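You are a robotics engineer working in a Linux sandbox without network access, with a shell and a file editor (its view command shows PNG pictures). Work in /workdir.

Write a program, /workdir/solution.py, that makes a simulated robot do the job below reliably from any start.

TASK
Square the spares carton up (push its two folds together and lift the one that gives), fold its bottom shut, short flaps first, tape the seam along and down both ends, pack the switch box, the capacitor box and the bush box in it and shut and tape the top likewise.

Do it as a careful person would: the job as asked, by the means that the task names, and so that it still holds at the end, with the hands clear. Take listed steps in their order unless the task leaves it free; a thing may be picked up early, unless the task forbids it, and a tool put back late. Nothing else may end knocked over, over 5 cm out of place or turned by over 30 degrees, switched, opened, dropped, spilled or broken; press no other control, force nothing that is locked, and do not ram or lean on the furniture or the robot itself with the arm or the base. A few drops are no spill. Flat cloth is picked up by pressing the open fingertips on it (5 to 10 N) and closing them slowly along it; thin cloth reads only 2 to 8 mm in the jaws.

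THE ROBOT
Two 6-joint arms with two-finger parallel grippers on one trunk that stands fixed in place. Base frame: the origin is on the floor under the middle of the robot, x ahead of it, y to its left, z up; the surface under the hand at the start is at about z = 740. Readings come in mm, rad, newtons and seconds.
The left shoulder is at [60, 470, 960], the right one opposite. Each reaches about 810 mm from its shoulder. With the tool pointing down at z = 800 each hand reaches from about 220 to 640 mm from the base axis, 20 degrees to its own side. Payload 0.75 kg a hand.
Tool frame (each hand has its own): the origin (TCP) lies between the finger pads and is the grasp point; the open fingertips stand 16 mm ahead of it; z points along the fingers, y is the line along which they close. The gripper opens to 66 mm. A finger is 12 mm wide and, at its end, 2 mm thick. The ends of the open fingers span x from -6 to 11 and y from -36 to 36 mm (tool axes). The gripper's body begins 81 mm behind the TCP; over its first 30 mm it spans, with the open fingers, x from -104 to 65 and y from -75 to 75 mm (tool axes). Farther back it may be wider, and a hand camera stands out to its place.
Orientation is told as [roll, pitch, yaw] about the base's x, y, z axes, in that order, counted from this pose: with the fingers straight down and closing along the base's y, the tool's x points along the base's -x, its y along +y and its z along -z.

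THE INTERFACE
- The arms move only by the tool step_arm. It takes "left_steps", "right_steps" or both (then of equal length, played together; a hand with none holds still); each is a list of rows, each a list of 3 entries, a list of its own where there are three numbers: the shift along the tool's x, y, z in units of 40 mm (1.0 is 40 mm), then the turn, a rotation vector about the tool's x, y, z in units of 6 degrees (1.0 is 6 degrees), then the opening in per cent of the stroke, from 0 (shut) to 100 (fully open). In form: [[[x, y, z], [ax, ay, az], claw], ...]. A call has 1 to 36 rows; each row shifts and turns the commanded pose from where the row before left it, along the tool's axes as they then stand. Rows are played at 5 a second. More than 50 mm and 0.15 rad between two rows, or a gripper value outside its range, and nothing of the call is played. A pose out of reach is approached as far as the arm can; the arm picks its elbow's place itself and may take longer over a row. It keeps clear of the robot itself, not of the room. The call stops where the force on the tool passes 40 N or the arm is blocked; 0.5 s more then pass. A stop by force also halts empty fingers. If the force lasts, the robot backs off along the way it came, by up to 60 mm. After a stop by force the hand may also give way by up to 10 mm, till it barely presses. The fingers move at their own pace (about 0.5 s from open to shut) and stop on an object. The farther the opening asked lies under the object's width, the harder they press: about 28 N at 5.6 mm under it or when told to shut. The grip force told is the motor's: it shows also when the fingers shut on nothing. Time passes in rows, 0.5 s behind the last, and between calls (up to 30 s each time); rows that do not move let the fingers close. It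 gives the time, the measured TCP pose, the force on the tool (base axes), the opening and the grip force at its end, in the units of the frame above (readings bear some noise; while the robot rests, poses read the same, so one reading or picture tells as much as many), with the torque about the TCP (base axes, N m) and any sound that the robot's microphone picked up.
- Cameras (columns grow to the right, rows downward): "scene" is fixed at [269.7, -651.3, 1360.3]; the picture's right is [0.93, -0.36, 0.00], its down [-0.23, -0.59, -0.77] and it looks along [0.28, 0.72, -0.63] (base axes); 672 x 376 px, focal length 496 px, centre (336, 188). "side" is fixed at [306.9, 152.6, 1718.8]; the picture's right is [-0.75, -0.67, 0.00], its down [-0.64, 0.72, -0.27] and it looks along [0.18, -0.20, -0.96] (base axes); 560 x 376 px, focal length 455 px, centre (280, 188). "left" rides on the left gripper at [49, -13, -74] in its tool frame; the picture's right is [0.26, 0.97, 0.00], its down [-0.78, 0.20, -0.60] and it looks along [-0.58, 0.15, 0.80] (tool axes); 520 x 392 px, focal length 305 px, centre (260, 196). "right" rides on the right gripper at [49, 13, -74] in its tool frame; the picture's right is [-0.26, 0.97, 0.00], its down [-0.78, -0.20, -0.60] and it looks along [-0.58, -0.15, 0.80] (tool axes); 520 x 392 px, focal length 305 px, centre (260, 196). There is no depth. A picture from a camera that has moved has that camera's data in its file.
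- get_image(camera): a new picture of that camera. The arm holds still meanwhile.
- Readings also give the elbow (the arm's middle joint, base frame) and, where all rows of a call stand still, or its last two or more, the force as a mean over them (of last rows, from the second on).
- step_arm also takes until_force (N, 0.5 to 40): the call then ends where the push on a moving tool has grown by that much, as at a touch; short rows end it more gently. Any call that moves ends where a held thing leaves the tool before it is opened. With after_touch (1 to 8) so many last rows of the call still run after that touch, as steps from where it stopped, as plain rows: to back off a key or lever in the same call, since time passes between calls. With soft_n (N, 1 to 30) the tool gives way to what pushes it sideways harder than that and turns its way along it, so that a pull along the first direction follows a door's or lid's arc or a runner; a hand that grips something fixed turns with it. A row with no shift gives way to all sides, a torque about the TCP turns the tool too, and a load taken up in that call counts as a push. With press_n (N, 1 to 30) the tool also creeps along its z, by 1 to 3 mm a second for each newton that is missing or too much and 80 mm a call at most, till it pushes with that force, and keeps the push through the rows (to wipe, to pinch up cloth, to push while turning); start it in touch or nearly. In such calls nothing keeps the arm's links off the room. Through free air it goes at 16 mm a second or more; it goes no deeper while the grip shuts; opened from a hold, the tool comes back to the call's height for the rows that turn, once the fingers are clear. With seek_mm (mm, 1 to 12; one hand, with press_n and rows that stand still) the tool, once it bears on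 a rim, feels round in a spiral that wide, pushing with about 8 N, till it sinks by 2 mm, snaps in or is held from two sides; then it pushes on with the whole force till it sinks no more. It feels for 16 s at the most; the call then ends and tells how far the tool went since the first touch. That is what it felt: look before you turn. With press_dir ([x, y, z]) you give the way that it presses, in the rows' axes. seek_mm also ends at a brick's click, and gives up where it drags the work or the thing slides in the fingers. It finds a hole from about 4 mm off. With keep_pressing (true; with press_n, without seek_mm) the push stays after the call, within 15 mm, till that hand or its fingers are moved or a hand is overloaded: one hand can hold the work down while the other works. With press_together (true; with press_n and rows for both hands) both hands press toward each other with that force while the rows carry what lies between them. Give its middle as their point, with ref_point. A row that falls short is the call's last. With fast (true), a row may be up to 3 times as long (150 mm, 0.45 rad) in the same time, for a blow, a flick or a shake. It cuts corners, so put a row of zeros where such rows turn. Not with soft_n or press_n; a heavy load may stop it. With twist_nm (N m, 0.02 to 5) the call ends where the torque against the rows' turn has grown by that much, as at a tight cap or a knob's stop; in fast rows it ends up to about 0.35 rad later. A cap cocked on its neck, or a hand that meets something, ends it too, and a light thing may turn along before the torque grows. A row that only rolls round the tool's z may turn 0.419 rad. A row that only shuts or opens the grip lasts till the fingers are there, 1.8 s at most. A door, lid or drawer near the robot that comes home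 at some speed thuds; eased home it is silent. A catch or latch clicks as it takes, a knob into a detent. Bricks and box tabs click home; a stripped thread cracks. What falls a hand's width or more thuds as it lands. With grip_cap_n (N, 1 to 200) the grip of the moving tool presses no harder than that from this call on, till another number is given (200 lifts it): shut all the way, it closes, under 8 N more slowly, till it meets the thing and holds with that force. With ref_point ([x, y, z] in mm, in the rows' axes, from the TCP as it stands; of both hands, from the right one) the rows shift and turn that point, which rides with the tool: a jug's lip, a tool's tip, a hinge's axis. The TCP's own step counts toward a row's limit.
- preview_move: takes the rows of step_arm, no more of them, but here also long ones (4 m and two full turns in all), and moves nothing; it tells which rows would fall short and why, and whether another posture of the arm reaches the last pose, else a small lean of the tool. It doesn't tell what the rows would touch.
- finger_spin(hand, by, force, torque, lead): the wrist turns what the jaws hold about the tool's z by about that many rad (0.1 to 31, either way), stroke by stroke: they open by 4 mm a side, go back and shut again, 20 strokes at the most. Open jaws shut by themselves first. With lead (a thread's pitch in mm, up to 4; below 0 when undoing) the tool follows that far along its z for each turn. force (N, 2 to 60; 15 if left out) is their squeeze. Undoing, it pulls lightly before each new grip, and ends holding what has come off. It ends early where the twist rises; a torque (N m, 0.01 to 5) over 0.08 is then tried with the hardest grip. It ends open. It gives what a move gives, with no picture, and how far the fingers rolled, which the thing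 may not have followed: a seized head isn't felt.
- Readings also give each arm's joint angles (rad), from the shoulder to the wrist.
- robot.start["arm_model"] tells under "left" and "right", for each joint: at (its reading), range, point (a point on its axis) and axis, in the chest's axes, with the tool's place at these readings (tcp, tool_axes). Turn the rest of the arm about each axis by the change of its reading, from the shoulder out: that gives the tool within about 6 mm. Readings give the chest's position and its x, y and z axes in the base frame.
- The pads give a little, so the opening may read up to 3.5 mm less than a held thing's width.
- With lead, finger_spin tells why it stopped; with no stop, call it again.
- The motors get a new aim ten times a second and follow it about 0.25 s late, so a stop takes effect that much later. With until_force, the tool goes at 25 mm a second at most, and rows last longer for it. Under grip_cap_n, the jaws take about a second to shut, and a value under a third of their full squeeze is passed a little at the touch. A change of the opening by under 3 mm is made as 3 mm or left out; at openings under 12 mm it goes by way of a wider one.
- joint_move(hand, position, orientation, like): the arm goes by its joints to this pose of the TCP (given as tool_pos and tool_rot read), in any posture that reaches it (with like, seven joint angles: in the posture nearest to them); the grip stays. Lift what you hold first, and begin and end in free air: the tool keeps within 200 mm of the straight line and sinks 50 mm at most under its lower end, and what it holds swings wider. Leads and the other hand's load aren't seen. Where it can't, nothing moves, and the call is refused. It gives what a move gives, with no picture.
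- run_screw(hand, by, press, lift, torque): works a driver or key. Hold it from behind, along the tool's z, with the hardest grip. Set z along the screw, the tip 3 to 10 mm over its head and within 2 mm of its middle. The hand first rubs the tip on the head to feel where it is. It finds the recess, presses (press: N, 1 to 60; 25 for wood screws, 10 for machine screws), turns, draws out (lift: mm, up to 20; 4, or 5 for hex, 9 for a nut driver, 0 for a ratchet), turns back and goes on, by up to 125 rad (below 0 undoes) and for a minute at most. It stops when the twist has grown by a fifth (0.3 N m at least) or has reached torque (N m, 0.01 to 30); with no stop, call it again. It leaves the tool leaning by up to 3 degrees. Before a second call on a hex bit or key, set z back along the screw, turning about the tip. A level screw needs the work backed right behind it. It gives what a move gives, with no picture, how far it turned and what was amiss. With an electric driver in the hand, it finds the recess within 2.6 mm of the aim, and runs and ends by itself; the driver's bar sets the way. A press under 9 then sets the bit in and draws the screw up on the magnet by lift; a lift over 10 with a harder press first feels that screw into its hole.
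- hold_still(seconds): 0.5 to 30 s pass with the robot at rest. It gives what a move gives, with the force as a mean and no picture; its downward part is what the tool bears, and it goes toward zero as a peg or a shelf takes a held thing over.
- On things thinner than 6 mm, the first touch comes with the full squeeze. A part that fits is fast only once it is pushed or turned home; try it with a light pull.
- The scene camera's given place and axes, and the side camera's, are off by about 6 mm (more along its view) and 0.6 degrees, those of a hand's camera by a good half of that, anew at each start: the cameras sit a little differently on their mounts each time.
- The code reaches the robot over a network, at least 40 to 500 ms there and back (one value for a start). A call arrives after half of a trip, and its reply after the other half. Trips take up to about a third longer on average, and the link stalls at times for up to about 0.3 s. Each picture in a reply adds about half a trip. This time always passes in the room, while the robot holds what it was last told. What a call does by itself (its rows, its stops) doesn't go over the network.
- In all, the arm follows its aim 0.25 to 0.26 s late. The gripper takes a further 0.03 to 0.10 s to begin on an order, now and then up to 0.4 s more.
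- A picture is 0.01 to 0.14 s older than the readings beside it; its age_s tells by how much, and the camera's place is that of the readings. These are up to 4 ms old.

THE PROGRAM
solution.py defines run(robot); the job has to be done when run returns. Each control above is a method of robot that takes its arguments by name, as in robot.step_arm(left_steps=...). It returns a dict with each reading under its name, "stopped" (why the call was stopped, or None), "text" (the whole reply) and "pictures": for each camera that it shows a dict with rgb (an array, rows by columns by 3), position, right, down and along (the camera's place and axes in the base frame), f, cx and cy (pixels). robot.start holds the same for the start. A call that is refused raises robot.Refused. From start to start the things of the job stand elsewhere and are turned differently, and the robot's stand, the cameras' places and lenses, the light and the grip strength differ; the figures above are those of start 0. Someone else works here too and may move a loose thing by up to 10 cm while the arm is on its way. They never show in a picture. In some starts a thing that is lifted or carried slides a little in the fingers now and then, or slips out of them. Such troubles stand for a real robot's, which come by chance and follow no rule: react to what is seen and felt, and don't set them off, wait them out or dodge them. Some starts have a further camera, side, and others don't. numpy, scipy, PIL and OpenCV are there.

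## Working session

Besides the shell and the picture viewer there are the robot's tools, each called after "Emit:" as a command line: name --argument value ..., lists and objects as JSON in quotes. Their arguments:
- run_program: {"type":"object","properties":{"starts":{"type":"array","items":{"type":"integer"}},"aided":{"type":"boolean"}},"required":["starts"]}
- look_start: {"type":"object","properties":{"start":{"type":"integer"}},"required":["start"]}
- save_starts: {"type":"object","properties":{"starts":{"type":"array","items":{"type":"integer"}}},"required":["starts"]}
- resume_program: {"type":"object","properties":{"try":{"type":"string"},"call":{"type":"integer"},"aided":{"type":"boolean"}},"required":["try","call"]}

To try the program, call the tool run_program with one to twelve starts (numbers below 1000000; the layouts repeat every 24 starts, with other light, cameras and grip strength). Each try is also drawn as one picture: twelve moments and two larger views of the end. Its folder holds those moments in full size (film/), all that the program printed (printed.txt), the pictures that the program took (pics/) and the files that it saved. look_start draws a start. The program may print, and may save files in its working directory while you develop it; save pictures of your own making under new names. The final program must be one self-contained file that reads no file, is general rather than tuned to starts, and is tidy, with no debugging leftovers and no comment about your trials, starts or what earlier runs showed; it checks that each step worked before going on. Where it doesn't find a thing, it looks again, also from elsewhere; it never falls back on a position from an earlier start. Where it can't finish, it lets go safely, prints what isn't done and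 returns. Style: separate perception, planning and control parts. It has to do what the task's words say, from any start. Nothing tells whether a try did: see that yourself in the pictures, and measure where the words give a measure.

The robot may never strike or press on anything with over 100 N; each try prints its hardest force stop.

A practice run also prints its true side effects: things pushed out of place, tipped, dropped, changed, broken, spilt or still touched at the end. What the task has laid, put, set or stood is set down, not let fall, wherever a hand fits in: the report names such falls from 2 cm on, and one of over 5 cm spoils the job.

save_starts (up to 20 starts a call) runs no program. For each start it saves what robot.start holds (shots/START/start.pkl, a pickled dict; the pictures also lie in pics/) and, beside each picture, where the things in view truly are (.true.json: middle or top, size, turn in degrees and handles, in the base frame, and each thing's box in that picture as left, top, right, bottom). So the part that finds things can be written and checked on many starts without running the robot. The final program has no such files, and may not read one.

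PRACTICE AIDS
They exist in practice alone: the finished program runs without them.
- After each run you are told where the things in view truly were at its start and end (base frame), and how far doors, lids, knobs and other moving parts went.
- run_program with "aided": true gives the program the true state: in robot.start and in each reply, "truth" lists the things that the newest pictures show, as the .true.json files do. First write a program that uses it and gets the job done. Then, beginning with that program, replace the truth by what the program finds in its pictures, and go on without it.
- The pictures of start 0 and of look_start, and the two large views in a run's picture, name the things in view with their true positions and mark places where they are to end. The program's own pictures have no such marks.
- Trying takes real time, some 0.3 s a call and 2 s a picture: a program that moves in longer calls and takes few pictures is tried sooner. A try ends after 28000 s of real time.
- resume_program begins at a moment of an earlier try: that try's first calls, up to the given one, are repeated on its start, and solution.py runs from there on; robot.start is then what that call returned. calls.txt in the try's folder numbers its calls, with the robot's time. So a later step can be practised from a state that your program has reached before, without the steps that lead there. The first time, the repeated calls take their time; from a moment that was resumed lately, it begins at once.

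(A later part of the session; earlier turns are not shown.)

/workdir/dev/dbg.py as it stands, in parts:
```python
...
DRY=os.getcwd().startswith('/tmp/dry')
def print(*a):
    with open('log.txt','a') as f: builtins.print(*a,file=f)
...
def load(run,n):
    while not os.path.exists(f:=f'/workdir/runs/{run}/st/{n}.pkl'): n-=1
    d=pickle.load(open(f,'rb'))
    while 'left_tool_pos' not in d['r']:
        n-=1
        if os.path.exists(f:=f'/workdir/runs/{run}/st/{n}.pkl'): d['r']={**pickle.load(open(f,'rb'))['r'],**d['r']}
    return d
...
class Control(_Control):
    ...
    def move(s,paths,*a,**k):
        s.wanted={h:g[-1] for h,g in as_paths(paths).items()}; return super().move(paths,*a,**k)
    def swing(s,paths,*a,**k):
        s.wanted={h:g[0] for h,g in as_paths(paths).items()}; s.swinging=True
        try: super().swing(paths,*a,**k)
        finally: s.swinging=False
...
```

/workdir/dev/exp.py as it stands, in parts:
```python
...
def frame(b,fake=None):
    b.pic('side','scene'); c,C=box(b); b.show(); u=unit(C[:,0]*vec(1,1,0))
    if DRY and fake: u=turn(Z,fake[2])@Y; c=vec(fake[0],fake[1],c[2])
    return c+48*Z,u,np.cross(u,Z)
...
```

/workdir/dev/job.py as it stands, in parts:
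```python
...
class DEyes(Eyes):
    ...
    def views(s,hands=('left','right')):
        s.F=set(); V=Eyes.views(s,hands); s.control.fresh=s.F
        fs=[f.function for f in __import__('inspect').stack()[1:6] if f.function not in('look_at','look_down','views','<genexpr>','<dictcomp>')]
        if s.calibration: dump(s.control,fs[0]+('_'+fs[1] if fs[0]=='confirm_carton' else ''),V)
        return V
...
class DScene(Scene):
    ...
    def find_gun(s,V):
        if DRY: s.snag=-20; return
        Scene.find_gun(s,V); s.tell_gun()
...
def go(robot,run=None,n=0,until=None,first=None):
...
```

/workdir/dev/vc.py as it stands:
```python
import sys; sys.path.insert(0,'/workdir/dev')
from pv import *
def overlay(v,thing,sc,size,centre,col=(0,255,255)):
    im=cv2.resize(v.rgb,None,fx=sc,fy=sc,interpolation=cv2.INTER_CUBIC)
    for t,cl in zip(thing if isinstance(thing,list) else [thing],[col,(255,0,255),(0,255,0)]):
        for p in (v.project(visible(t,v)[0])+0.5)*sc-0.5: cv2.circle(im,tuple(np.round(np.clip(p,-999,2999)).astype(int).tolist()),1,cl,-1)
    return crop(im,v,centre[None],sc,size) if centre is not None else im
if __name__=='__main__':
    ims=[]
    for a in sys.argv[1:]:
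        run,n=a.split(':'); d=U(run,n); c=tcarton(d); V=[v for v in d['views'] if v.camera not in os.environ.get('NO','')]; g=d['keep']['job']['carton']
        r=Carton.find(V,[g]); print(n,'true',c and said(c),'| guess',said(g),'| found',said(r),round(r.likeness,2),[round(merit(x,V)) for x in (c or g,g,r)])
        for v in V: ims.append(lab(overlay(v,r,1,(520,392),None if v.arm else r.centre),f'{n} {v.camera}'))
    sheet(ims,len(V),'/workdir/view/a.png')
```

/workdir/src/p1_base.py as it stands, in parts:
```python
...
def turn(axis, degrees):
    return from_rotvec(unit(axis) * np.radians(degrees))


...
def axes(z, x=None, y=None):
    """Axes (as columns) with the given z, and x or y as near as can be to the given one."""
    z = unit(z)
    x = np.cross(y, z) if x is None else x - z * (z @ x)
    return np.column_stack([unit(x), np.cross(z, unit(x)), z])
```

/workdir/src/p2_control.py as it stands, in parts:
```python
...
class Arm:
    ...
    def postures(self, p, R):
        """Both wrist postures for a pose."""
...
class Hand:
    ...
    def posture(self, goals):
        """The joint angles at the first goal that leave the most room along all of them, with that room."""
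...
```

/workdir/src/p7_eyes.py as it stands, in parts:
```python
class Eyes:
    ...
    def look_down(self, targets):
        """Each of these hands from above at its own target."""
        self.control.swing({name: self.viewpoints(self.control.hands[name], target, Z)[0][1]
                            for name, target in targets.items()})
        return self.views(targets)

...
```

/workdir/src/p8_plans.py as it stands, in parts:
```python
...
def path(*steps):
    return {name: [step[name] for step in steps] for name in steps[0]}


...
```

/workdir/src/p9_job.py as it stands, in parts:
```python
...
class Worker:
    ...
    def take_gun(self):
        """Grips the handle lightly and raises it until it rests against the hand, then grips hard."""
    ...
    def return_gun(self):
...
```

View /workdir/view/a.png

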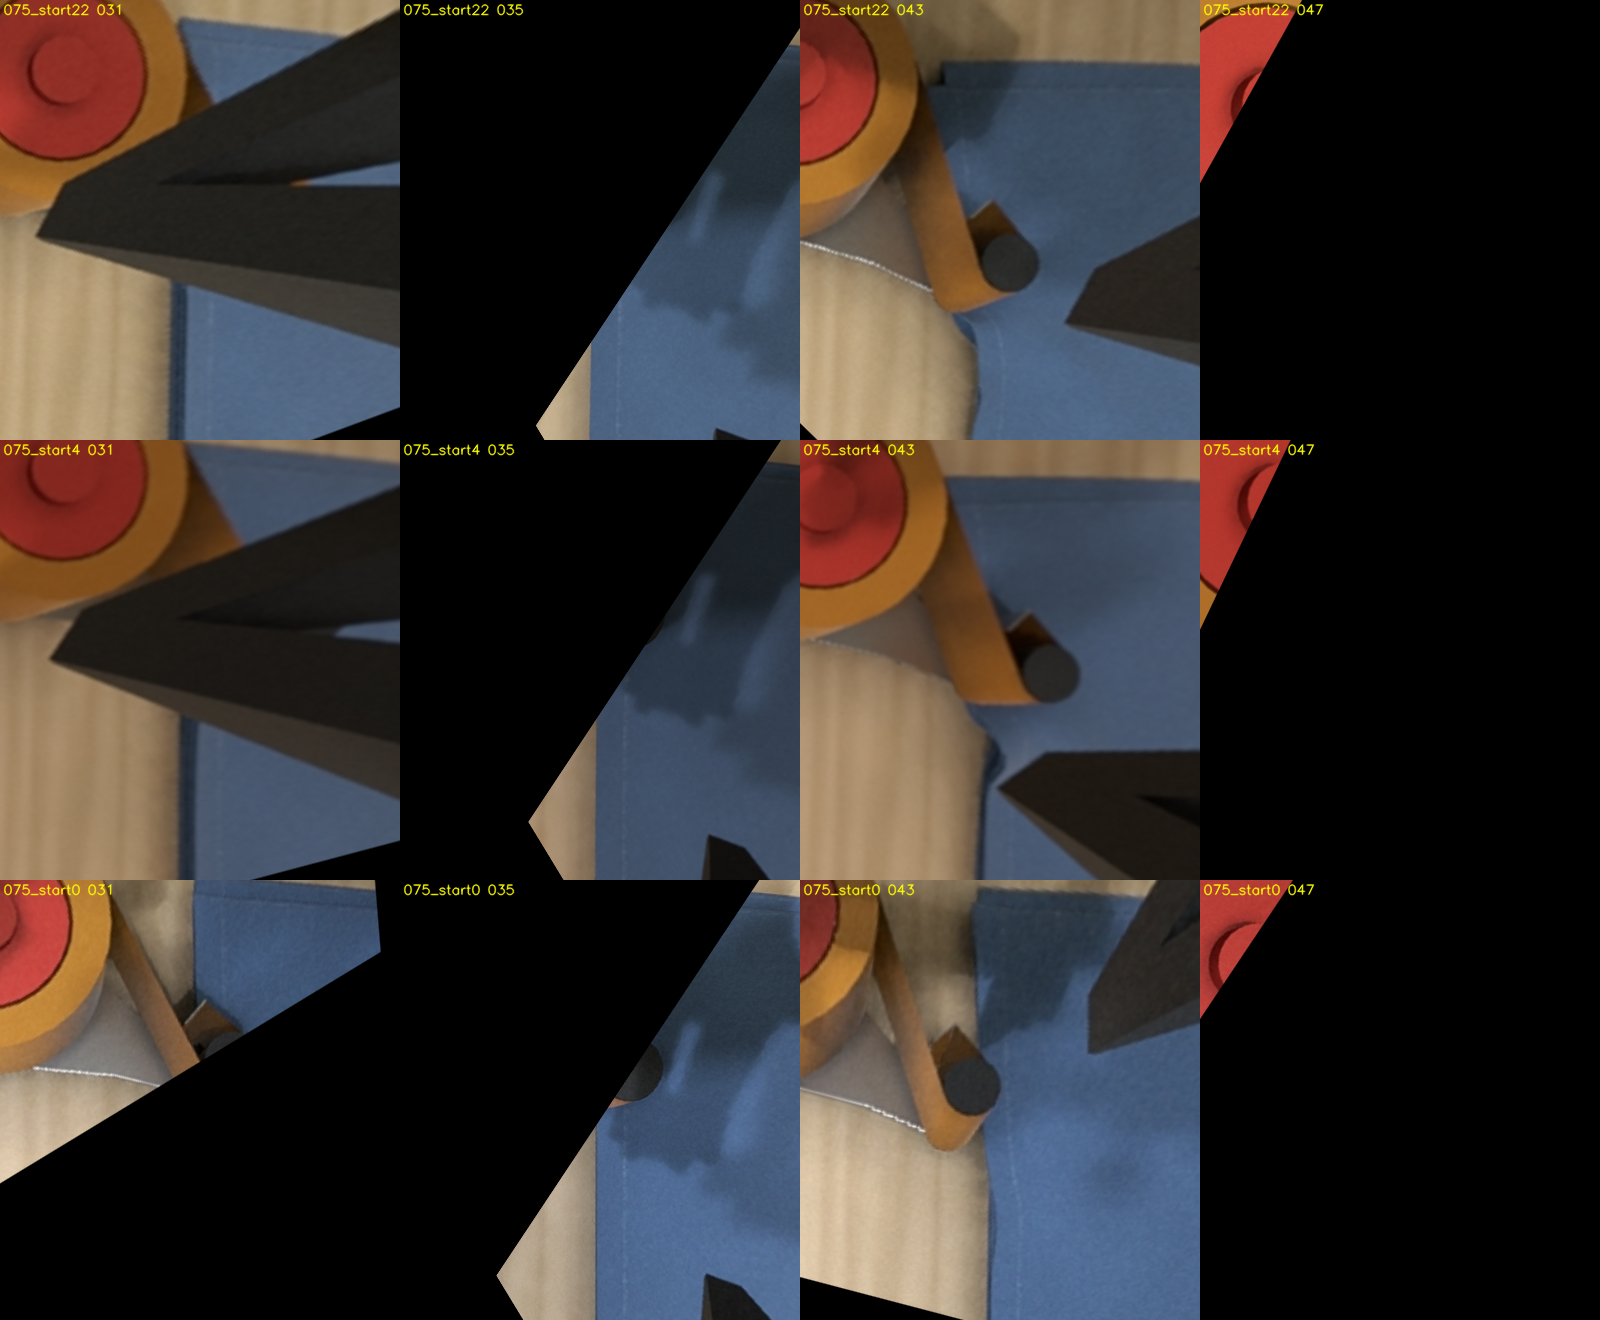

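```bash
cd /workdir; ls runs/075_start22/pics | tail -32 | grep png | tr '\n' ' '; grep -i -B1 -A3 'shorts' runs/075_start22/printed.txt | head -20
```

```text
038_right.png 041_scene.png 042_side.png 043_right.png 051_scene.png 052_side.png 053_right.png 056_scene.png 057_side.png 058_right.png 067_scene.png 068_side.png 069_right.png 078_scene.png 079_side.png 080_right.png 
```

```bash
cd /workdir; python3 - <<'E'
import cv2,numpy as np,glob
R='runs/075_start22/pics/'
fs=sorted(glob.glob(R+'*_right.png'))[-5:]+sorted(glob.glob(R+'*_scene.png'))[-2:-1]
print(fs)
ims=[cv2.imread(f) for f in fs]
ims[-1]=cv2.resize(ims[-1][60:256,60:320],None,fx=2,fy=2,interpolation=cv2.INTER_CUBIC)
cv2.imwrite('view/a.png',np.vstack([np.hstack(ims[:3]),np.hstack(ims[3:])]))
E
```

```text
['runs/075_start22/pics/043_right.png', 'runs/075_start22/pics/053_right.png', 'runs/075_start22/pics/058_right.png', 'runs/075_start22/pics/069_right.png', 'runs/075_start22/pics/080_right.png', 'runs/075_start22/pics/067_scene.png']
```

View /workdir/view/a.png

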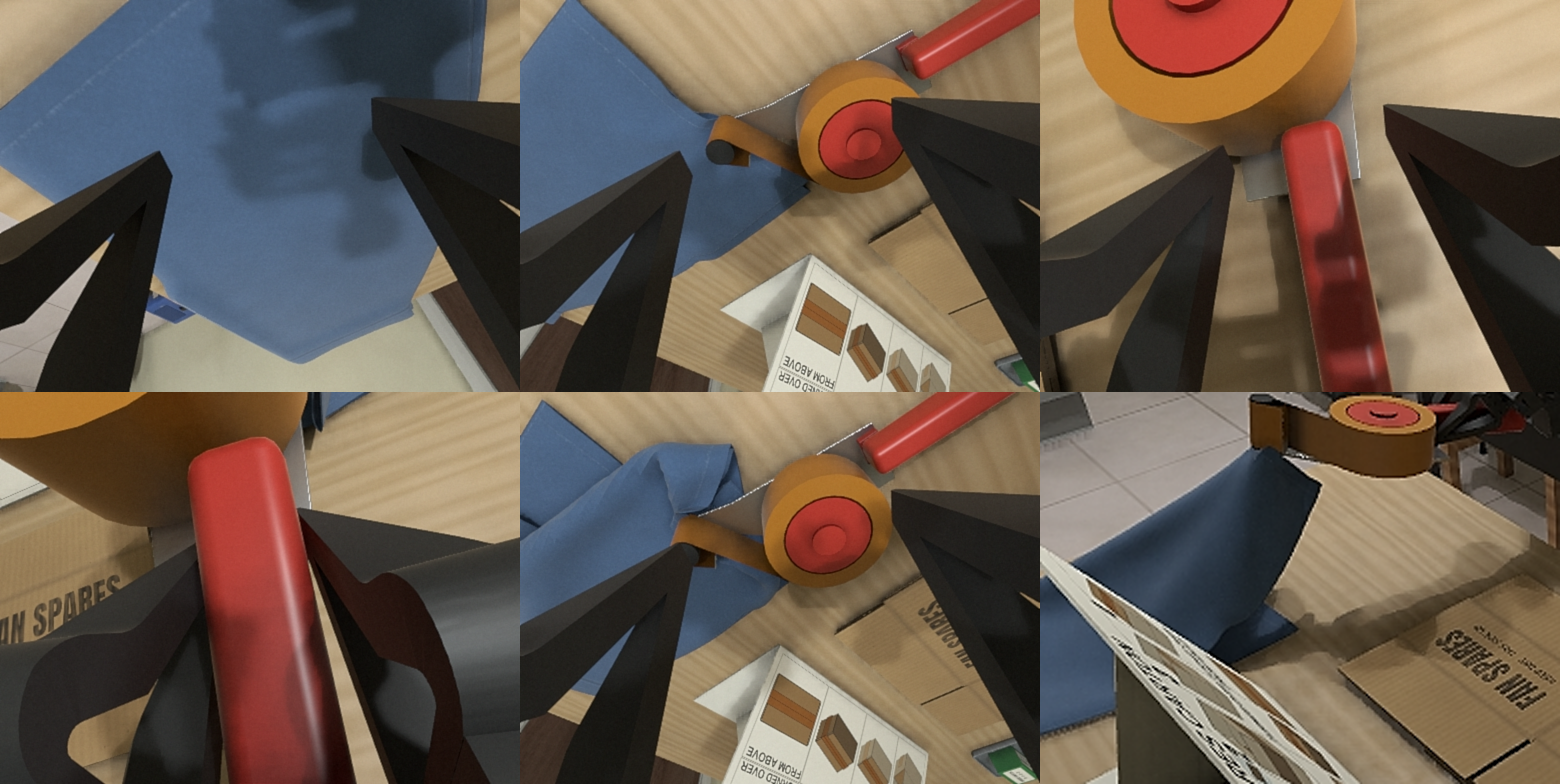

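```bash
cd /workdir
cat > dev/snag.py <<'E'
from job import *
def variant(tag):
    for k in range(99):
        try: os.mkdir(f'/tmp/var_{tag}_{k}'); return k
        except FileExistsError: pass
def spreader(gun,a,lean,gap,height,force=0,drag=0,cam=1,back=0):
    e=turn(Z,a)@gun.frame[:,0]
    R=axes(-Z-e*tan(lean),y=cam*e)
    pin=vec(*gun.origin[:2],TABLE+1+height)+e*(41+drag-back)
    return Goal(pin-R@vec(0,cam*(gap/2+1),16),R,gap,-force*Z)
def free(b,S,W,a,lean,force,drag,end=62):
    S.find_gun(S.eyes.look_down({'right':S.gun.at(Gun.ROLL/2)*(1,1,0)+TABLE*Z}))
    g=S.gun
    opts={cam:b.right.posture([spreader(g,a,lean,14,0,cam=cam),spreader(g,a,lean,66,0,drag=drag,cam=cam)])[0] for cam in (1,-1)}
    cam=max(opts,key=opts.get); print('NOTE',a,lean,force,drag,opts)
    h=lambda *x,**k: {'right':spreader(g,a,lean,*x,cam=cam,**k)}
    b.swing(path(h(66,100,back=50),h(14,0),h(66,0)))
    S.eyes.views(['right'])
    b.move(path(h(14,65),h(14,25)),12)
    b.move(path(h(14,10),h(14,0,2),h(14,0,force)),5,rest=2)
    S.eyes.views(['right'])
    for G in (np.arange(17,40,3.2),np.arange(42,end+1,3.2)):
        b.move(path(*[h(gp,0,force,drag*(gp-14)/50) for gp in G for _ in (0,1)]),5,rest=4)
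        S.eyes.views(['right'])
    b.move(path(h(end-12,0,force/2,drag),h(end-12,15,0,drag),h(end-12,80,0,drag)),10)
    S.find_gun(S.eyes.look_down({'right':S.gun.at(Gun.ROLL/2)*(1,1,0)+TABLE*Z}))
def lift(b,S,W):
    W.take_gun(); S.eyes.views(['right']); W.return_gun()
    S.find_gun(S.eyes.look_down({'right':vec(520,-380,740)}))
E
cat > solution.py <<'E'
import sys; sys.path.insert(0,'/workdir/dev')
from snag import *
V=[(-20,4,13,0),(-32,6,13,0),(-45,7,13,0),(-45,6,13,25),(-26,5,18,0),(-60,8,13,0)]
def first(b,S,W):
    if DRY:
        for v in V: free(b,S,W,*v)
        raise Enough
    free(b,S,W,*V[variant('a')%6]); lift(b,S,W)
    raise Enough
def run(robot):
    go(robot,first=first)
E
cat tools/d.sh; sed -n 1,200p dev/dry.py | head -30; ls shots | tr '\n' ' '; N=60 timeout 300 tools/d.sh 22 0 | cut -c1-200 | tail -40
```

```text
#!/bin/bash
timeout 400 python3 /workdir/tools/dry.py $1 $2 2>&1 | sed 's/#[0-9]* //g' | grep . | grep -v "${X:-table:[89]$}" | tail -${N:-14} | cut -c1-200
0 1 10 11 12 13 14 15 16 17 18 19 2 20 21 22 23 3 4 5 6 7 8 9    UNREACH 26 right [645 -437 783] [0 0 1] 0.1 room 0.03 [ 0.   1.2  0.5  0.   1.5 -1.2]
   UNREACH 27 right [645 -437 758] [6 0 19] 1.9 room 0.03 [ 0.   1.2  0.5  0.   1.5 -1.2]
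   UNREACH 31 right [633 -433 758] [0 0 0] 0.0 room 0.03 [ 0.1  1.1  0.7  0.   1.4 -1.2]
   UNREACH 52 right [642 -444 783] [3 0 12] 1.1 room 0.03 [ 0.   1.2  0.5  0.1  1.6 -1. ]
   UNREACH 53 right [642 -444 758] [8 0 27] 2.6 room 0.03 [ 0.   1.2  0.5  0.1  1.5 -1. ]
   UNREACH 57 right [632 -437 759] [0 0 0] 0.0 room 0.03 [ 0.   1.2  0.7  0.1  1.4 -1. ]
   UNREACH 61 right [623 -431 760] [0 0 0] 0.0 room 0.08 [ 0.   1.1  0.8  0.1  1.4 -1. ]
   UNREACH 78 right [638 -450 783] [0 0 0] 0.0 room 0.07 [ 0.   1.2  0.6  0.1  1.5 -0.8]
   UNREACH 79 right [638 -450 758] [0 0 1] 0.1 room 0.03 [ 0.   1.2  0.6  0.1  1.5 -0.8]
   UNREACH 83 right [629 -441 759] [0 0 0] 0.0 room 0.04 [ 0.   1.1  0.7  0.1  1.4 -0.8]
   UNREACH 104 right [638 -450 783] [0 0 0] 0.0 room 0.09 [ 0.   1.1  0.6  0.1  1.5 -0.8]
   UNREACH 105 right [638 -450 758] [0 0 0] 0.0 room 0.05 [ 0.   1.2  0.6  0.1  1.4 -0.8]
   UNREACH 109 right [638 -450 759] [0 0 0] 0.0 room 0.05 [ 0.   1.2  0.6  0.1  1.4 -0.8]
   UNREACH 113 right [638 -450 760] [0 0 0] 0.0 room 0.05 [ 0.   1.2  0.6  0.1  1.4 -0.8]
   UNREACH 117 right [643 -455 840] [0 0 0] 0.1 room 0.03 [ 0.   1.1  0.4  0.1  1.7 -0.8]
   UNREACH 130 right [644 -441 783] [3 0 9] 0.8 room 0.03 [ 0.   1.2  0.5  0.   1.6 -1.1]
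   UNREACH 131 right [644 -441 758] [7 0 25] 2.4 room 0.03 [ 0.   1.2  0.5  0.   1.5 -1.1]
   UNREACH 135 right [633 -435 759] [0 0 0] 0.0 room 0.03 [ 0.   1.1  0.7  0.   1.4 -1.1]
   UNREACH 139 right [623 -430 760] [0 0 0] 0.0 room 0.09 [ 0.1  1.1  0.8  0.   1.3 -1.1]
took 187sed: can't read dev/dry.py: No such file or directory
```

```bash
cd /workdir/dev; cat > /tmp/t.py <<'E'
import sys; sys.path.insert(0,'/workdir/dev')
from vc import *
A=Arm(-1)
for ox,oy in((613,-426),(607,-434),(608,-414)):
  for a in (-20,-35,-50,-65,50):
    o=[]
    for lean in (0,3,6,9):
        e=turn(Z,a)@X; R=axes(-Z-e*tan(lean),y=e); pin=vec(ox,oy,743)+e*33; p=pin-R@vec(0,4,16)
        o.append(round(A.postures(p,R)[0][1],3))
    print(ox,oy,a,*o)
E
python3 /tmp/t.py; python3 - <<'E'
import pickle,glob,json
for s in range(24):
    d=pickle.load(open(f'/workdir/shots/{s}/start.pkl','rb'))
    T={}
    for f in glob.glob(f'/workdir/shots/{s}/pics/*.true.json'):
        j=json.load(open(f))
        for t in (j if isinstance(j,list) else j.get('things',[])): T[t['name']]=t
    g=T.get('red tape gun'); c=[t for n,t in T.items() if 'short' in n]
    print(s,g and (g.get('middle'),g.get('turn')),c and (c[0]['name'],c[0].get('middle'),c[0].get('size')))
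E
```

```text
613 -426 -20 1.094 1.162 1.267 1.38
613 -426 -35 1.072 1.125 1.194 1.314
613 -426 -50 1.045 1.082 1.125 1.179
613 -426 -65 1.014 1.035 1.06 1.089
613 -426 50 1.062 1.109 1.167 1.248
607 -434 -20 1.059 1.118 1.197 1.38
607 -434 -35 1.04 1.088 1.146 1.225
607 -434 -50 1.015 1.049 1.089 1.136
607 -434 -65 0.987 1.007 1.031 1.058
607 -434 50 1.028 1.069 1.118 1.179
608 -414 -20 1.071 1.132 1.216 1.38
608 -414 -35 1.05 1.098 1.157 1.24
608 -414 -50 1.024 1.057 1.096 1.142
608 -414 -65 0.994 1.013 1.036 1.061
608 -414 50 1.045 1.089 1.144 1.216
0 None []
1 (None, None) []
2 None []
3 (None, None) []
4 None []
5 (None, None) []
6 (None, None) []
7 (None, None) []
8 None []
9 None []
10 (None, None) []
11 None []
12 (None, None) []
13 None []
14 None []
15 None []
16 None []
17 (None, None) []
18 (None, None) []
19 None []
20 (None, None) []
21 None []
22 (None, None) []
23 None []
```

```bash
cd /workdir; sed -i 's/e\*(41+drag-back)/e*(33+drag-back)/; s/lean,14,0,cam/lean,6,0,cam/; s/h(14,/h(6,/g; s/np.arange(17,40,3.2),np.arange(42,end+1,3.2)/np.arange(13,36,3.2),np.arange(38.5,end+1,3.2)/; s/(gp-14)/(gp-6)/; s/end=62/end=58/' dev/snag.py
sed -i 's/^V=.*/V=[(-25,2,13,0),(-35,4,13,0),(-50,7,13,0),(-65,9,13,0),(-55,5,13,18),(-42,4,18,0)]/' solution.py; N=60 timeout 300 tools/d.sh 22 0 | cut -c1-200 | tail -12
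```

```text
   UNREACH 53 right [638 -443 757] [0 0 0] 0.0 room 0.07 [ 0.   1.1  0.7  0.   1.4 -0.9]
   UNREACH 57 right [626 -434 758] [0 0 0] 0.0 room 0.09 [ 0.   1.1  0.8  0.   1.3 -0.9]
   UNREACH 79 right [633 -449 757] [0 0 0] 0.0 room 0.08 [ 0.   1.1  0.7  0.1  1.4 -0.7]
took 183
```

Emit:
run_program --starts '[21,22,23,45,46,47]' --aided true

```text
start 21: the program ran to its end; ended at 134 s after 78 calls; force stops 0; side effects: none; picture: runs/076_start21/film.png
truly, at the start (base frame, mm): spares carton middle [452.0, 30.0, 742.0], turned -90.0 degrees; switch box middle [537.0, 285.0, 762.0], turned -87.0 degrees; spares carton inside top [410.0, 30.0, 818.0], turned -90.0 degrees; capacitor box middle [367.0, 285.0, 761.0], turned -93.0 degrees; bush box middle [452.0, 285.0, 759.0], turned -90.0 degrees; spares carton front bottom flap middle [366.0, 30.0, 742.0], turned to 0.0 degrees (shut 90.0, open 0.0); spares carton left bottom flap middle [370.0, 65.0, 748.0], turned to 0.0 degrees (shut 90.0, open 0.0); spares carton back bottom flap middle [366.0, -120.0, 751.0], turned to 0.0 degrees (shut 90.0, open 0.0); spares carton left wall middle [452.0, 65.0, 748.0], turned to 2.0 degrees (shut 90.0, open 0.0); spares carton back wall middle [452.0, -120.0, 751.0], turned to 178.0 degrees (shut 90.0, open 0.0); spares tray middle [452.0, 285.0, 746.0], turned -90.0 degrees; spares carton left top flap middle [535.0, 65.0, 748.0], turned to 0.0 degrees (shut 90.0, open 0.0); spares carton front top flap middle [539.0, 30.0, 742.0], turned to 0.0 degrees (shut 90.0, open 0.0); spares carton back top flap middle [539.0, -120.0, 751.0], turned to 0.0 degrees (shut 90.0, open 0.0); leaflet middle [742.0, -45.0, 873.0], turned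 -90.0 degrees
truly, at the end (base frame, mm): spares carton middle [452.0, 30.0, 742.0], turned -90.0 degrees; switch box middle [537.0, 285.0, 762.0], turned -87.0 degrees; spares carton inside top [410.0, 30.0, 818.0], turned -90.0 degrees; capacitor box middle [367.0, 285.0, 761.0], turned -93.0 degrees; bush box middle [452.0, 285.0, 759.0], turned -90.0 degrees; spares tray middle [452.0, 285.0, 746.0], turned -90.0 degrees; red tape gun middle [429.0, -357.0, 769.0], turned 0.0 degrees; spares carton left bottom flap middle [370.0, 65.0, 748.0], turned to 0.0 degrees (shut 90.0, open 0.0); spares carton left wall middle [452.0, 65.0, 748.0], turned to 2.0 degrees (shut 90.0, open 0.0); spares carton front bottom flap middle [366.0, 30.0, 742.0], turned to 0.0 degrees (shut 90.0, open 0.0); spares carton left top flap middle [535.0, 65.0, 748.0], turned to 0.0 degrees (shut 90.0, open 0.0); spares carton front top flap middle [539.0, 30.0, 742.0], turned to 0.0 degrees (shut 90.0, open 0.0); spares carton right wall middle [453.0, -155.0, 744.0], turned to 2.0 degrees (shut 90.0, open 0.0); spares carton right top flap middle [535.0, -155.0, 744.0], turned to -0.0 degrees (shut 90.0, open 0.0); spares carton back wall middle [452.0, -120.0, 751.0], turned to 178.0 degrees (shut 90.0, open 0.0); spares carton back bottom flap middle [366.0, -120.0, 751.0], turned to 0.0 degrees (shut 90.0, open 0.0)
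truly, parts that move: spares carton front bottom flap turns from 90 (shut) to 0 (open) degrees: 0 at the start, 0 to 0 on the way, 0 at the end; spares carton left bottom flap turns from 90 (shut) to 0 (open) degrees: 0 at the start, 0 to 0 on the way, 0 at the end; spares carton back bottom flap turns from 90 (shut) to 0 (open) degrees: 0 at the start, 0 to 0 on the way, 0 at the end; spares carton left wall turns from 90 (shut) to 0 (open) degrees: 2 at the start, 2 to 2 on the way, 2 at the end; spares carton back wall turns from 90 (shut) to 0 (open) degrees: 178 at the start, 178 to 178 on the way, 178 at the end; spares carton left top flap turns from 90 (shut) to 0 (open) degrees: 0 at the start, 0 to 0 on the way, 0 at the end; spares carton front top flap turns from 90 (shut) to 0 (open) degrees: 0 at the start, 0 to 0 on the way, 0 at the end; spares carton back top flap turns from 90 (shut) to 0 (open) degrees: 0 at the start, 0 to 0 on the way, 0 at the end

start 22: the program ran to its end; ended at 146 s after 78 calls; force stops 0; side effects: work shorts was pushed out of place; picture: runs/076_start22/film.png
truly, at the start (base frame, mm): spares carton middle [452.0, 30.0, 742.0], turned -90.0 degrees; switch box middle [537.0, 285.0, 762.0], turned -87.0 degrees; spares carton inside top [410.0, 30.0, 818.0], turned -90.0 degrees; capacitor box middle [367.0, 285.0, 761.0], turned -93.0 degrees; bush box middle [452.0, 285.0, 759.0], turned -90.0 degrees; spares tray middle [452.0, 285.0, 746.0], turned -90.0 degrees; spares carton back bottom flap middle [366.0, -120.0, 751.0], turned to 0.0 degrees (shut 90.0, open 0.0); spares carton front bottom flap middle [366.0, 30.0, 742.0], turned to 0.0 degrees (shut 90.0, open 0.0); spares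 carton left bottom flap middle [370.0, 65.0, 748.0], turned to 0.0 degrees (shut 90.0, open 0.0); spares carton back wall middle [452.0, -120.0, 751.0], turned to 178.0 degrees (shut 90.0, open 0.0); spares carton left wall middle [452.0, 65.0, 748.0], turned to 2.0 degrees (shut 90.0, open 0.0); spares carton back top flap middle [539.0, -120.0, 751.0], turned to 0.0 degrees (shut 90.0, open 0.0); spares carton front top flap middle [539.0, 30.0, 742.0], turned to 0.0 degrees (shut 90.0, open 0.0); spares carton left top flap middle [535.0, 65.0, 748.0], turned to 0.0 degrees (shut 90.0, open 0.0); leaflet middle [742.0, -45.0, 873.0], turned -90.0 degrees; red tape gun middle [472.0, -375.0, 769.0], turned 0.0 degrees
truly, at the end (base frame, mm): spares carton middle [452.0, 30.0, 742.0], turned -90.0 degrees; switch box middle [537.0, 285.0, 762.0], turned -87.0 degrees; spares carton inside top [410.0, 30.0, 818.0], turned -90.0 degrees; capacitor box middle [367.0, 285.0, 761.0], turned -93.0 degrees; bush box middle [452.0, 285.0, 759.0], turned -90.0 degrees; red tape gun middle [454.0, -362.0, 772.0], turned 0.0 degrees; spares carton left bottom flap middle [370.0, 65.0, 748.0], turned to 0.0 degrees (shut 90.0, open 0.0); spares carton front bottom flap middle [366.0, 30.0, 742.0], turned to 0.0 degrees (shut 90.0, open 0.0); spares carton back bottom flap middle [366.0, -120.0, 751.0], turned to 0.0 degrees (shut 90.0, open 0.0); spares carton left wall middle [452.0, 65.0, 748.0], turned to 2.0 degrees (shut 90.0, open 0.0); spares carton right wall middle [453.0, -155.0, 744.0], turned to 2.0 degrees (shut 90.0, open 0.0); spares carton right bottom flap middle [370.0, -155.0, 744.0], turned to -0.0 degrees (shut 90.0, open 0.0); spares carton right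 top flap middle [535.0, -155.0, 744.0], turned to -0.0 degrees (shut 90.0, open 0.0); blue work shorts middle [774.0, -474.0, 745.0], its own corners (two of the hem, then the upper outer ends) [[544.0, -335.0, 755.0], [544.0, -357.0, 744.0], [1009.0, -414.0, 751.0], [1013.0, -413.0, 744.0]], the middle of its top edge [1013.0, -611.0, 743.0], 50% lying open; spares carton back wall middle [452.0, -120.0, 751.0], turned to 178.0 degrees (shut 90.0, open 0.0); spares carton back top flap middle [539.0, -120.0, 751.0], turned to 0.0 degrees (shut 90.0, open 0.0)
truly, parts that move: spares carton back bottom flap turns from 90 (shut) to 0 (open) degrees: 0 at the start, 0 to 0 on the way, 0 at the end; spares carton front bottom flap turns from 90 (shut) to 0 (open) degrees: 0 at the start, 0 to 0 on the way, 0 at the end; spares carton left bottom flap turns from 90 (shut) to 0 (open) degrees: 0 at the start, 0 to 0 on the way, 0 at the end; spares carton back wall turns from 90 (shut) to 0 (open) degrees: 178 at the start, 178 to 178 on the way, 178 at the end; spares carton left wall turns from 90 (shut) to 0 (open) degrees: 2 at the start, 2 to 2 on the way, 2 at the end; spares carton back top flap turns from 90 (shut) to 0 (open) degrees: 0 at the start, 0 to 0 on the way, 0 at the end; spares carton front top flap turns from 90 (shut) to 0 (open) degrees: 0 at the start, 0 to 0 on the way, 0 at the end; spares carton left top flap turns from 90 (shut) to 0 (open) degrees: 0 at the start, 0 to 0 on the way, 0 at the end

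start 23: the program ran to its end; ended at 135 s after 78 calls; force stops 0; side effects: none; picture: runs/076_start23/film.png
truly, at the start (base frame, mm): spares carton middle [452.0, 30.0, 742.0], turned -90.0 degrees; switch box middle [537.0, 285.0, 762.0], turned -87.0 degrees; spares carton inside top [410.0, 30.0, 818.0], turned -90.0 degrees; capacitor box middle [367.0, 285.0, 761.0], turned -93.0 degrees; bush box middle [452.0, 285.0, 759.0], turned -90.0 degrees; spares carton back bottom flap middle [366.0, -120.0, 751.0], turned to 0.0 degrees (shut 90.0, open 0.0); spares carton right bottom flap middle [370.0, -155.0, 744.0], turned to -0.0 degrees (shut 90.0, open 0.0); spares carton back wall middle [452.0, -120.0, 751.0], turned to 178.0 degrees (shut 90.0, open 0.0); spares carton front bottom flap middle [366.0, 30.0, 742.0], turned to 0.0 degrees (shut 90.0, open 0.0); spares carton right wall middle [453.0, -155.0, 744.0], turned to 2.0 degrees (shut 90.0, open 0.0); spares carton left bottom flap middle [370.0, 65.0, 748.0], turned to 0.0 degrees (shut 90.0, open 0.0); spares carton left wall middle [452.0, 65.0, 748.0], turned to 2.0 degrees (shut 90.0, open 0.0); spares carton back top flap middle [539.0, -120.0, 751.0], turned to 0.0 degrees (shut 90.0, open 0.0); spares carton right top flap middle [535.0, -155.0, 744.0], turned to -0.0 degrees (shut 90.0, open 0.0); spares tray middle [452.0, 285.0, 746.0], turned -90.0 degrees; spares carton front top flap middle [539.0, 30.0, 742.0], turned to 0.0 degrees (shut 90.0, open 0.0)
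truly, at the end (base frame, mm): switch box middle [537.0, 285.0, 762.0], turned -87.0 degrees; spares carton inside top [410.0, 30.0, 818.0], turned -90.0 degrees; capacitor box middle [367.0, 285.0, 761.0], turned -93.0 degrees; bush box middle [452.0, 285.0, 759.0], turned -90.0 degrees; spares carton left wall middle [452.0, 65.0, 748.0], turned to 2.0 degrees (shut 90.0, open 0.0); spares carton left top flap middle [535.0, 65.0, 748.0], turned to 0.0 degrees (shut 90.0, open 0.0); red tape gun middle [436.0, -358.0, 771.0], turned 0.0 degrees; spares carton front top flap middle [539.0, 30.0, 742.0], turned to 0.0 degrees (shut 90.0, open 0.0); spares carton left bottom flap middle [370.0, 65.0, 748.0], turned to 0.0 degrees (shut 90.0, open 0.0); spares carton front bottom flap middle [366.0, 30.0, 742.0], turned to 0.0 degrees (shut 90.0, open 0.0); spares tray middle [452.0, 285.0, 746.0], turned -90.0 degrees; blue work shorts middle [796.0, -482.0, 747.0], its own corners (two of the hem, then the upper outer ends) [[576.0, -317.0, 742.0], [514.0, -390.0, 743.0], [995.0, -383.0, 743.0], [1050.0, -429.0, 745.0]], the middle of its top edge [1034.0, -564.0, 783.0], 51% lying open; spares carton back wall middle [452.0, -120.0, 751.0], turned to 178.0 degrees (shut 90.0, open 0.0); spares carton back top flap middle [539.0, -120.0, 751.0], turned to 0.0 degrees (shut 90.0, open 0.0); leaflet middle [742.0, -45.0, 873.0], turned -90.0 degrees; spares carton back bottom flap middle [366.0, -120.0, 751.0], turned to 0.0 degrees (shut 90.0, open 0.0)
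truly, parts that move: spares carton back bottom flap turns from 90 (shut) to 0 (open) degrees: 0 at the start, 0 to 0 on the way, 0 at the end; spares carton right bottom flap turns from 90 (shut) to 0 (open) degrees: -0 at the start, -0 to -0 on the way, -0 at the end; spares carton back wall turns from 90 (shut) to 0 (open) degrees: 178 at the start, 178 to 178 on the way, 178 at the end; spares carton front bottom flap turns from 90 (shut) to 0 (open) degrees: 0 at the start, 0 to 0 on the way, 0 at the end; spares carton right wall turns from 90 (shut) to 0 (open) degrees: 2 at the start, 2 to 2 on the way, 2 at the end; spares carton left bottom flap turns from 90 (shut) to 0 (open) degrees: 0 at the start, 0 to 0 on the way, 0 at the end; spares carton left wall turns from 90 (shut) to 0 (open) degrees: 2 at the start, 2 to 2 on the way, 2 at the end; spares carton back top flap turns from 90 (shut) to 0 (open) degrees: 0 at the start, 0 to 0 on the way, 0 at the end

start 45: the program ran to its end; ended at 140 s after 78 calls; force stops 0; side effects: none; picture: runs/076_start45/film.png
truly, at the start (base frame, mm): spares carton middle [452.0, 30.0, 742.0], turned -90.0 degrees; switch box middle [537.0, 285.0, 762.0], turned -87.0 degrees; spares carton inside top [410.0, 30.0, 818.0], turned -90.0 degrees; capacitor box middle [367.0, 285.0, 761.0], turned -93.0 degrees; bush box middle [452.0, 285.0, 759.0], turned -90.0 degrees; spares carton back bottom flap middle [366.0, -120.0, 751.0], turned to 0.0 degrees (shut 90.0, open 0.0); spares carton front bottom flap middle [366.0, 30.0, 742.0], turned to 0.0 degrees (shut 90.0, open 0.0); spares carton left bottom flap middle [370.0, 65.0, 748.0], turned to 0.0 degrees (shut 90.0, open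 0.0); spares tray middle [452.0, 285.0, 746.0], turned -90.0 degrees; spares carton right bottom flap middle [370.0, -155.0, 744.0], turned to -0.0 degrees (shut 90.0, open 0.0); spares carton back wall middle [453.0, -120.0, 751.0], turned to 178.0 degrees (shut 90.0, open 0.0); spares carton left wall middle [452.0, 65.0, 748.0], turned to 2.0 degrees (shut 90.0, open 0.0); spares carton right wall middle [453.0, -155.0, 744.0], turned to 2.0 degrees (shut 90.0, open 0.0); spares carton back top flap middle [539.0, -120.0, 751.0], turned to 0.0 degrees (shut 90.0, open 0.0); spares carton left top flap middle [535.0, 65.0, 748.0], turned to 0.0 degrees (shut 90.0, open 0.0); spares carton front top flap middle [539.0, 30.0, 742.0], turned to 0.0 degrees (shut 90.0, open 0.0)
truly, at the end (base frame, mm): switch box middle [537.0, 285.0, 762.0], turned -87.0 degrees; spares carton inside top [410.0, 30.0, 818.0], turned -90.0 degrees; capacitor box middle [367.0, 285.0, 761.0], turned -93.0 degrees; bush box middle [452.0, 285.0, 759.0], turned -90.0 degrees; spares carton left wall middle [452.0, 65.0, 748.0], turned to 2.0 degrees (shut 90.0, open 0.0); red tape gun middle [430.0, -360.0, 769.0], turned -2.0 degrees; spares carton left top flap middle [535.0, 65.0, 748.0], turned to 0.0 degrees (shut 90.0, open 0.0); spares carton front top flap middle [539.0, 30.0, 742.0], turned to 0.0 degrees (shut 90.0, open 0.0); spares carton left bottom flap middle [370.0, 65.0, 748.0], turned to 0.0 degrees (shut 90.0, open 0.0); spares carton front bottom flap middle [366.0, 30.0, 742.0], turned to 0.0 degrees (shut 90.0, open 0.0); spares tray middle [452.0, 285.0, 746.0], turned -90.0 degrees; spares carton back wall middle [453.0, -120.0, 751.0], turned to 178.0 degrees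 (shut 90.0, open 0.0); spares carton back top flap middle [539.0, -120.0, 751.0], turned to 0.0 degrees (shut 90.0, open 0.0); leaflet middle [742.0, -45.0, 873.0], turned -90.0 degrees; spares carton back bottom flap middle [366.0, -120.0, 751.0], turned to 0.0 degrees (shut 90.0, open 0.0); spares carton right wall middle [453.0, -155.0, 744.0], turned to 2.0 degrees (shut 90.0, open 0.0)
truly, parts that move: spares carton back bottom flap turns from 90 (shut) to 0 (open) degrees: 0 at the start, 0 to 0 on the way, 0 at the end; spares carton front bottom flap turns from 90 (shut) to 0 (open) degrees: 0 at the start, 0 to 0 on the way, 0 at the end; spares carton left bottom flap turns from 90 (shut) to 0 (open) degrees: 0 at the start, 0 to 0 on the way, 0 at the end; spares carton right bottom flap turns from 90 (shut) to 0 (open) degrees: -0 at the start, -0 to -0 on the way, -0 at the end; spares carton back wall turns from 90 (shut) to 0 (open) degrees: 178 at the start, 178 to 178 on the way, 178 at the end; spares carton left wall turns from 90 (shut) to 0 (open) degrees: 2 at the start, 2 to 2 on the way, 2 at the end; spares carton right wall turns from 90 (shut) to 0 (open) degrees: 2 at the start, 2 to 2 on the way, 2 at the end; spares carton back top flap turns from 90 (shut) to 0 (open) degrees: 0 at the start, 0 to 0 on the way, 0 at the end

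start 46: the program ran to its end; ended at 130 s after 78 calls; force stops 0; side effects: work shorts was pushed out of place; picture: runs/076_start46/film.png
truly, at the start (base frame, mm): spares carton middle [452.0, 30.0, 742.0], turned -90.0 degrees; switch box middle [537.0, 285.0, 762.0], turned -87.0 degrees; spares carton inside top [410.0, 30.0, 818.0], turned -90.0 degrees; capacitor box middle [367.0, 285.0, 761.0], turned -93.0 degrees; bush box middle [452.0, 285.0, 759.0], turned -90.0 degrees; spares carton back bottom flap middle [366.0, -120.0, 751.0], turned to 0.0 degrees (shut 90.0, open 0.0); spares tray middle [452.0, 285.0, 746.0], turned -90.0 degrees; spares carton back wall middle [452.0, -120.0, 751.0], turned to 178.0 degrees (shut 90.0, open 0.0); spares carton front bottom flap middle [366.0, 30.0, 742.0], turned to 0.0 degrees (shut 90.0, open 0.0); spares carton left bottom flap middle [370.0, 65.0, 748.0], turned to 0.0 degrees (shut 90.0, open 0.0); spares carton left wall middle [452.0, 65.0, 748.0], turned to 2.0 degrees (shut 90.0, open 0.0); spares carton back top flap middle [539.0, -120.0, 751.0], turned to 0.0 degrees (shut 90.0, open 0.0); spares carton front top flap middle [539.0, 30.0, 742.0], turned to 0.0 degrees (shut 90.0, open 0.0); spares carton left top flap middle [535.0, 65.0, 748.0], turned to 0.0 degrees (shut 90.0, open 0.0); red tape gun middle [472.0, -375.0, 769.0], turned 0.0 degrees; leaflet middle [742.0, -45.0, 873.0], turned -90.0 degrees
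truly, at the end (base frame, mm): switch box middle [537.0, 285.0, 762.0], turned -87.0 degrees; spares carton inside top [410.0, 30.0, 818.0], turned -90.0 degrees; capacitor box middle [367.0, 285.0, 761.0], turned -93.0 degrees; bush box middle [452.0, 285.0, 759.0], turned -90.0 degrees; red tape gun middle [440.0, -354.0, 772.0], turned 3.0 degrees; spares carton left wall middle [452.0, 65.0, 748.0], turned to 2.0 degrees (shut 90.0, open 0.0); spares carton left top flap middle [535.0, 65.0, 748.0], turned to 0.0 degrees (shut 90.0, open 0.0); spares carton front top flap middle [539.0, 30.0, 742.0], turned to 0.0 degrees (shut 90.0, open 0.0); spares carton left bottom flap middle [370.0, 65.0, 748.0], turned to 0.0 degrees (shut 90.0, open 0.0); spares carton front bottom flap middle [366.0, 30.0, 742.0], turned to 0.0 degrees (shut 90.0, open 0.0); spares tray middle [452.0, 285.0, 746.0], turned -90.0 degrees; spares carton back wall middle [452.0, -120.0, 751.0], turned to 178.0 degrees (shut 90.0, open 0.0); spares carton back top flap middle [539.0, -120.0, 751.0], turned to 0.0 degrees (shut 90.0, open 0.0); leaflet middle [742.0, -45.0, 873.0], turned -90.0 degrees; spares carton back bottom flap middle [366.0, -120.0, 751.0], turned to 0.0 degrees (shut 90.0, open 0.0); spares carton right wall middle [453.0, -155.0, 744.0], turned to 2.0 degrees (shut 90.0, open 0.0)
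truly, parts that move: spares carton back bottom flap turns from 90 (shut) to 0 (open) degrees: 0 at the start, 0 to 0 on the way, 0 at the end; spares carton back wall turns from 90 (shut) to 0 (open) degrees: 178 at the start, 178 to 178 on the way, 178 at the end; spares carton front bottom flap turns from 90 (shut) to 0 (open) degrees: 0 at the start, 0 to 0 on the way, 0 at the end; spares carton left bottom flap turns from 90 (shut) to 0 (open) degrees: 0 at the start, 0 to 0 on the way, 0 at the end; spares carton left wall turns from 90 (shut) to 0 (open) degrees: 2 at the start, 2 to 2 on the way, 2 at the end; spares carton back top flap turns from 90 (shut) to 0 (open) degrees: 0 at the start, 0 to 0 on the way, 0 at the end; spares carton front top flap turns from 90 (shut) to 0 (open) degrees: 0 at the start, 0 to 0 on the way, 0 at the end; spares carton left top flap turns from 90 (shut) to 0 (open) degrees: 0 at the start, 0 to 0 on the way, 0 at the end

start 47: the program ran to its end; ended at 133 s after 78 calls; force stops 0; side effects: work shorts was pushed out of place; picture: runs/076_start47/film.png
truly, at the start (base frame, mm): spares carton middle [452.0, 30.0, 742.0], turned -90.0 degrees; switch box middle [537.0, 285.0, 762.0], turned -87.0 degrees; spares carton inside top [410.0, 30.0, 818.0], turned -90.0 degrees; capacitor box middle [367.0, 285.0, 761.0], turned -93.0 degrees; bush box middle [452.0, 285.0, 759.0], turned -90.0 degrees; spares carton front bottom flap middle [366.0, 30.0, 742.0], turned to 0.0 degrees (shut 90.0, open 0.0); spares carton left bottom flap middle [370.0, 65.0, 748.0], turned to 0.0 degrees (shut 90.0, open 0.0); spares carton back bottom flap middle [366.0, -120.0, 751.0], turned to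 0.0 degrees (shut 90.0, open 0.0); spares carton left wall middle [452.0, 65.0, 748.0], turned to 2.0 degrees (shut 90.0, open 0.0); spares carton back wall middle [452.0, -120.0, 751.0], turned to 178.0 degrees (shut 90.0, open 0.0); spares tray middle [452.0, 285.0, 746.0], turned -90.0 degrees; spares carton right bottom flap middle [370.0, -155.0, 744.0], turned to -0.0 degrees (shut 90.0, open 0.0); spares carton right wall middle [453.0, -155.0, 744.0], turned to 2.0 degrees (shut 90.0, open 0.0); spares carton front top flap middle [539.0, 30.0, 742.0], turned to 0.0 degrees (shut 90.0, open 0.0); spares carton left top flap middle [535.0, 65.0, 748.0], turned to 0.0 degrees (shut 90.0, open 0.0); spares carton back top flap middle [539.0, -120.0, 751.0], turned to 0.0 degrees (shut 90.0, open 0.0)
truly, at the end (base frame, mm): switch box middle [537.0, 285.0, 762.0], turned -87.0 degrees; spares carton inside top [410.0, 30.0, 818.0], turned -90.0 degrees; capacitor box middle [367.0, 285.0, 761.0], turned -93.0 degrees; bush box middle [452.0, 285.0, 759.0], turned -90.0 degrees; red tape gun middle [448.0, -361.0, 772.0], turned 2.0 degrees; spares carton left wall middle [452.0, 65.0, 748.0], turned to 2.0 degrees (shut 90.0, open 0.0); spares carton left top flap middle [535.0, 65.0, 748.0], turned to 0.0 degrees (shut 90.0, open 0.0); spares carton front top flap middle [539.0, 30.0, 742.0], turned to 0.0 degrees (shut 90.0, open 0.0); spares carton left bottom flap middle [370.0, 65.0, 748.0], turned to 0.0 degrees (shut 90.0, open 0.0); spares tray middle [452.0, 285.0, 746.0], turned -90.0 degrees; spares carton front bottom flap middle [366.0, 30.0, 742.0], turned to 0.0 degrees (shut 90.0, open 0.0); spares carton back wall middle [452.0, -120.0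, 751.0], turned to 178.0 degrees (shut 90.0, open 0.0); spares carton back top flap middle [539.0, -120.0, 751.0], turned to 0.0 degrees (shut 90.0, open 0.0); leaflet middle [742.0, -45.0, 873.0], turned -90.0 degrees; spares carton back bottom flap middle [366.0, -120.0, 751.0], turned to 0.0 degrees (shut 90.0, open 0.0); spares carton right wall middle [453.0, -155.0, 744.0], turned to 2.0 degrees (shut 90.0, open 0.0)
truly, parts that move: spares carton front bottom flap turns from 90 (shut) to 0 (open) degrees: 0 at the start, 0 to 0 on the way, 0 at the end; spares carton left bottom flap turns from 90 (shut) to 0 (open) degrees: 0 at the start, 0 to 0 on the way, 0 at the end; spares carton back bottom flap turns from 90 (shut) to 0 (open) degrees: 0 at the start, 0 to 0 on the way, 0 at the end; spares carton left wall turns from 90 (shut) to 0 (open) degrees: 2 at the start, 2 to 2 on the way, 2 at the end; spares carton back wall turns from 90 (shut) to 0 (open) degrees: 178 at the start, 178 to 178 on the way, 178 at the end; spares carton right bottom flap turns from 90 (shut) to 0 (open) degrees: -0 at the start, -0 to -0 on the way, -0 at the end; spares carton right wall turns from 90 (shut) to 0 (open) degrees: 2 at the start, 2 to 2 on the way, 2 at the end; spares carton front top flap turns from 90 (shut) to 0 (open) degrees: 0 at the start, 0 to 0 on the way, 0 at the end
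```

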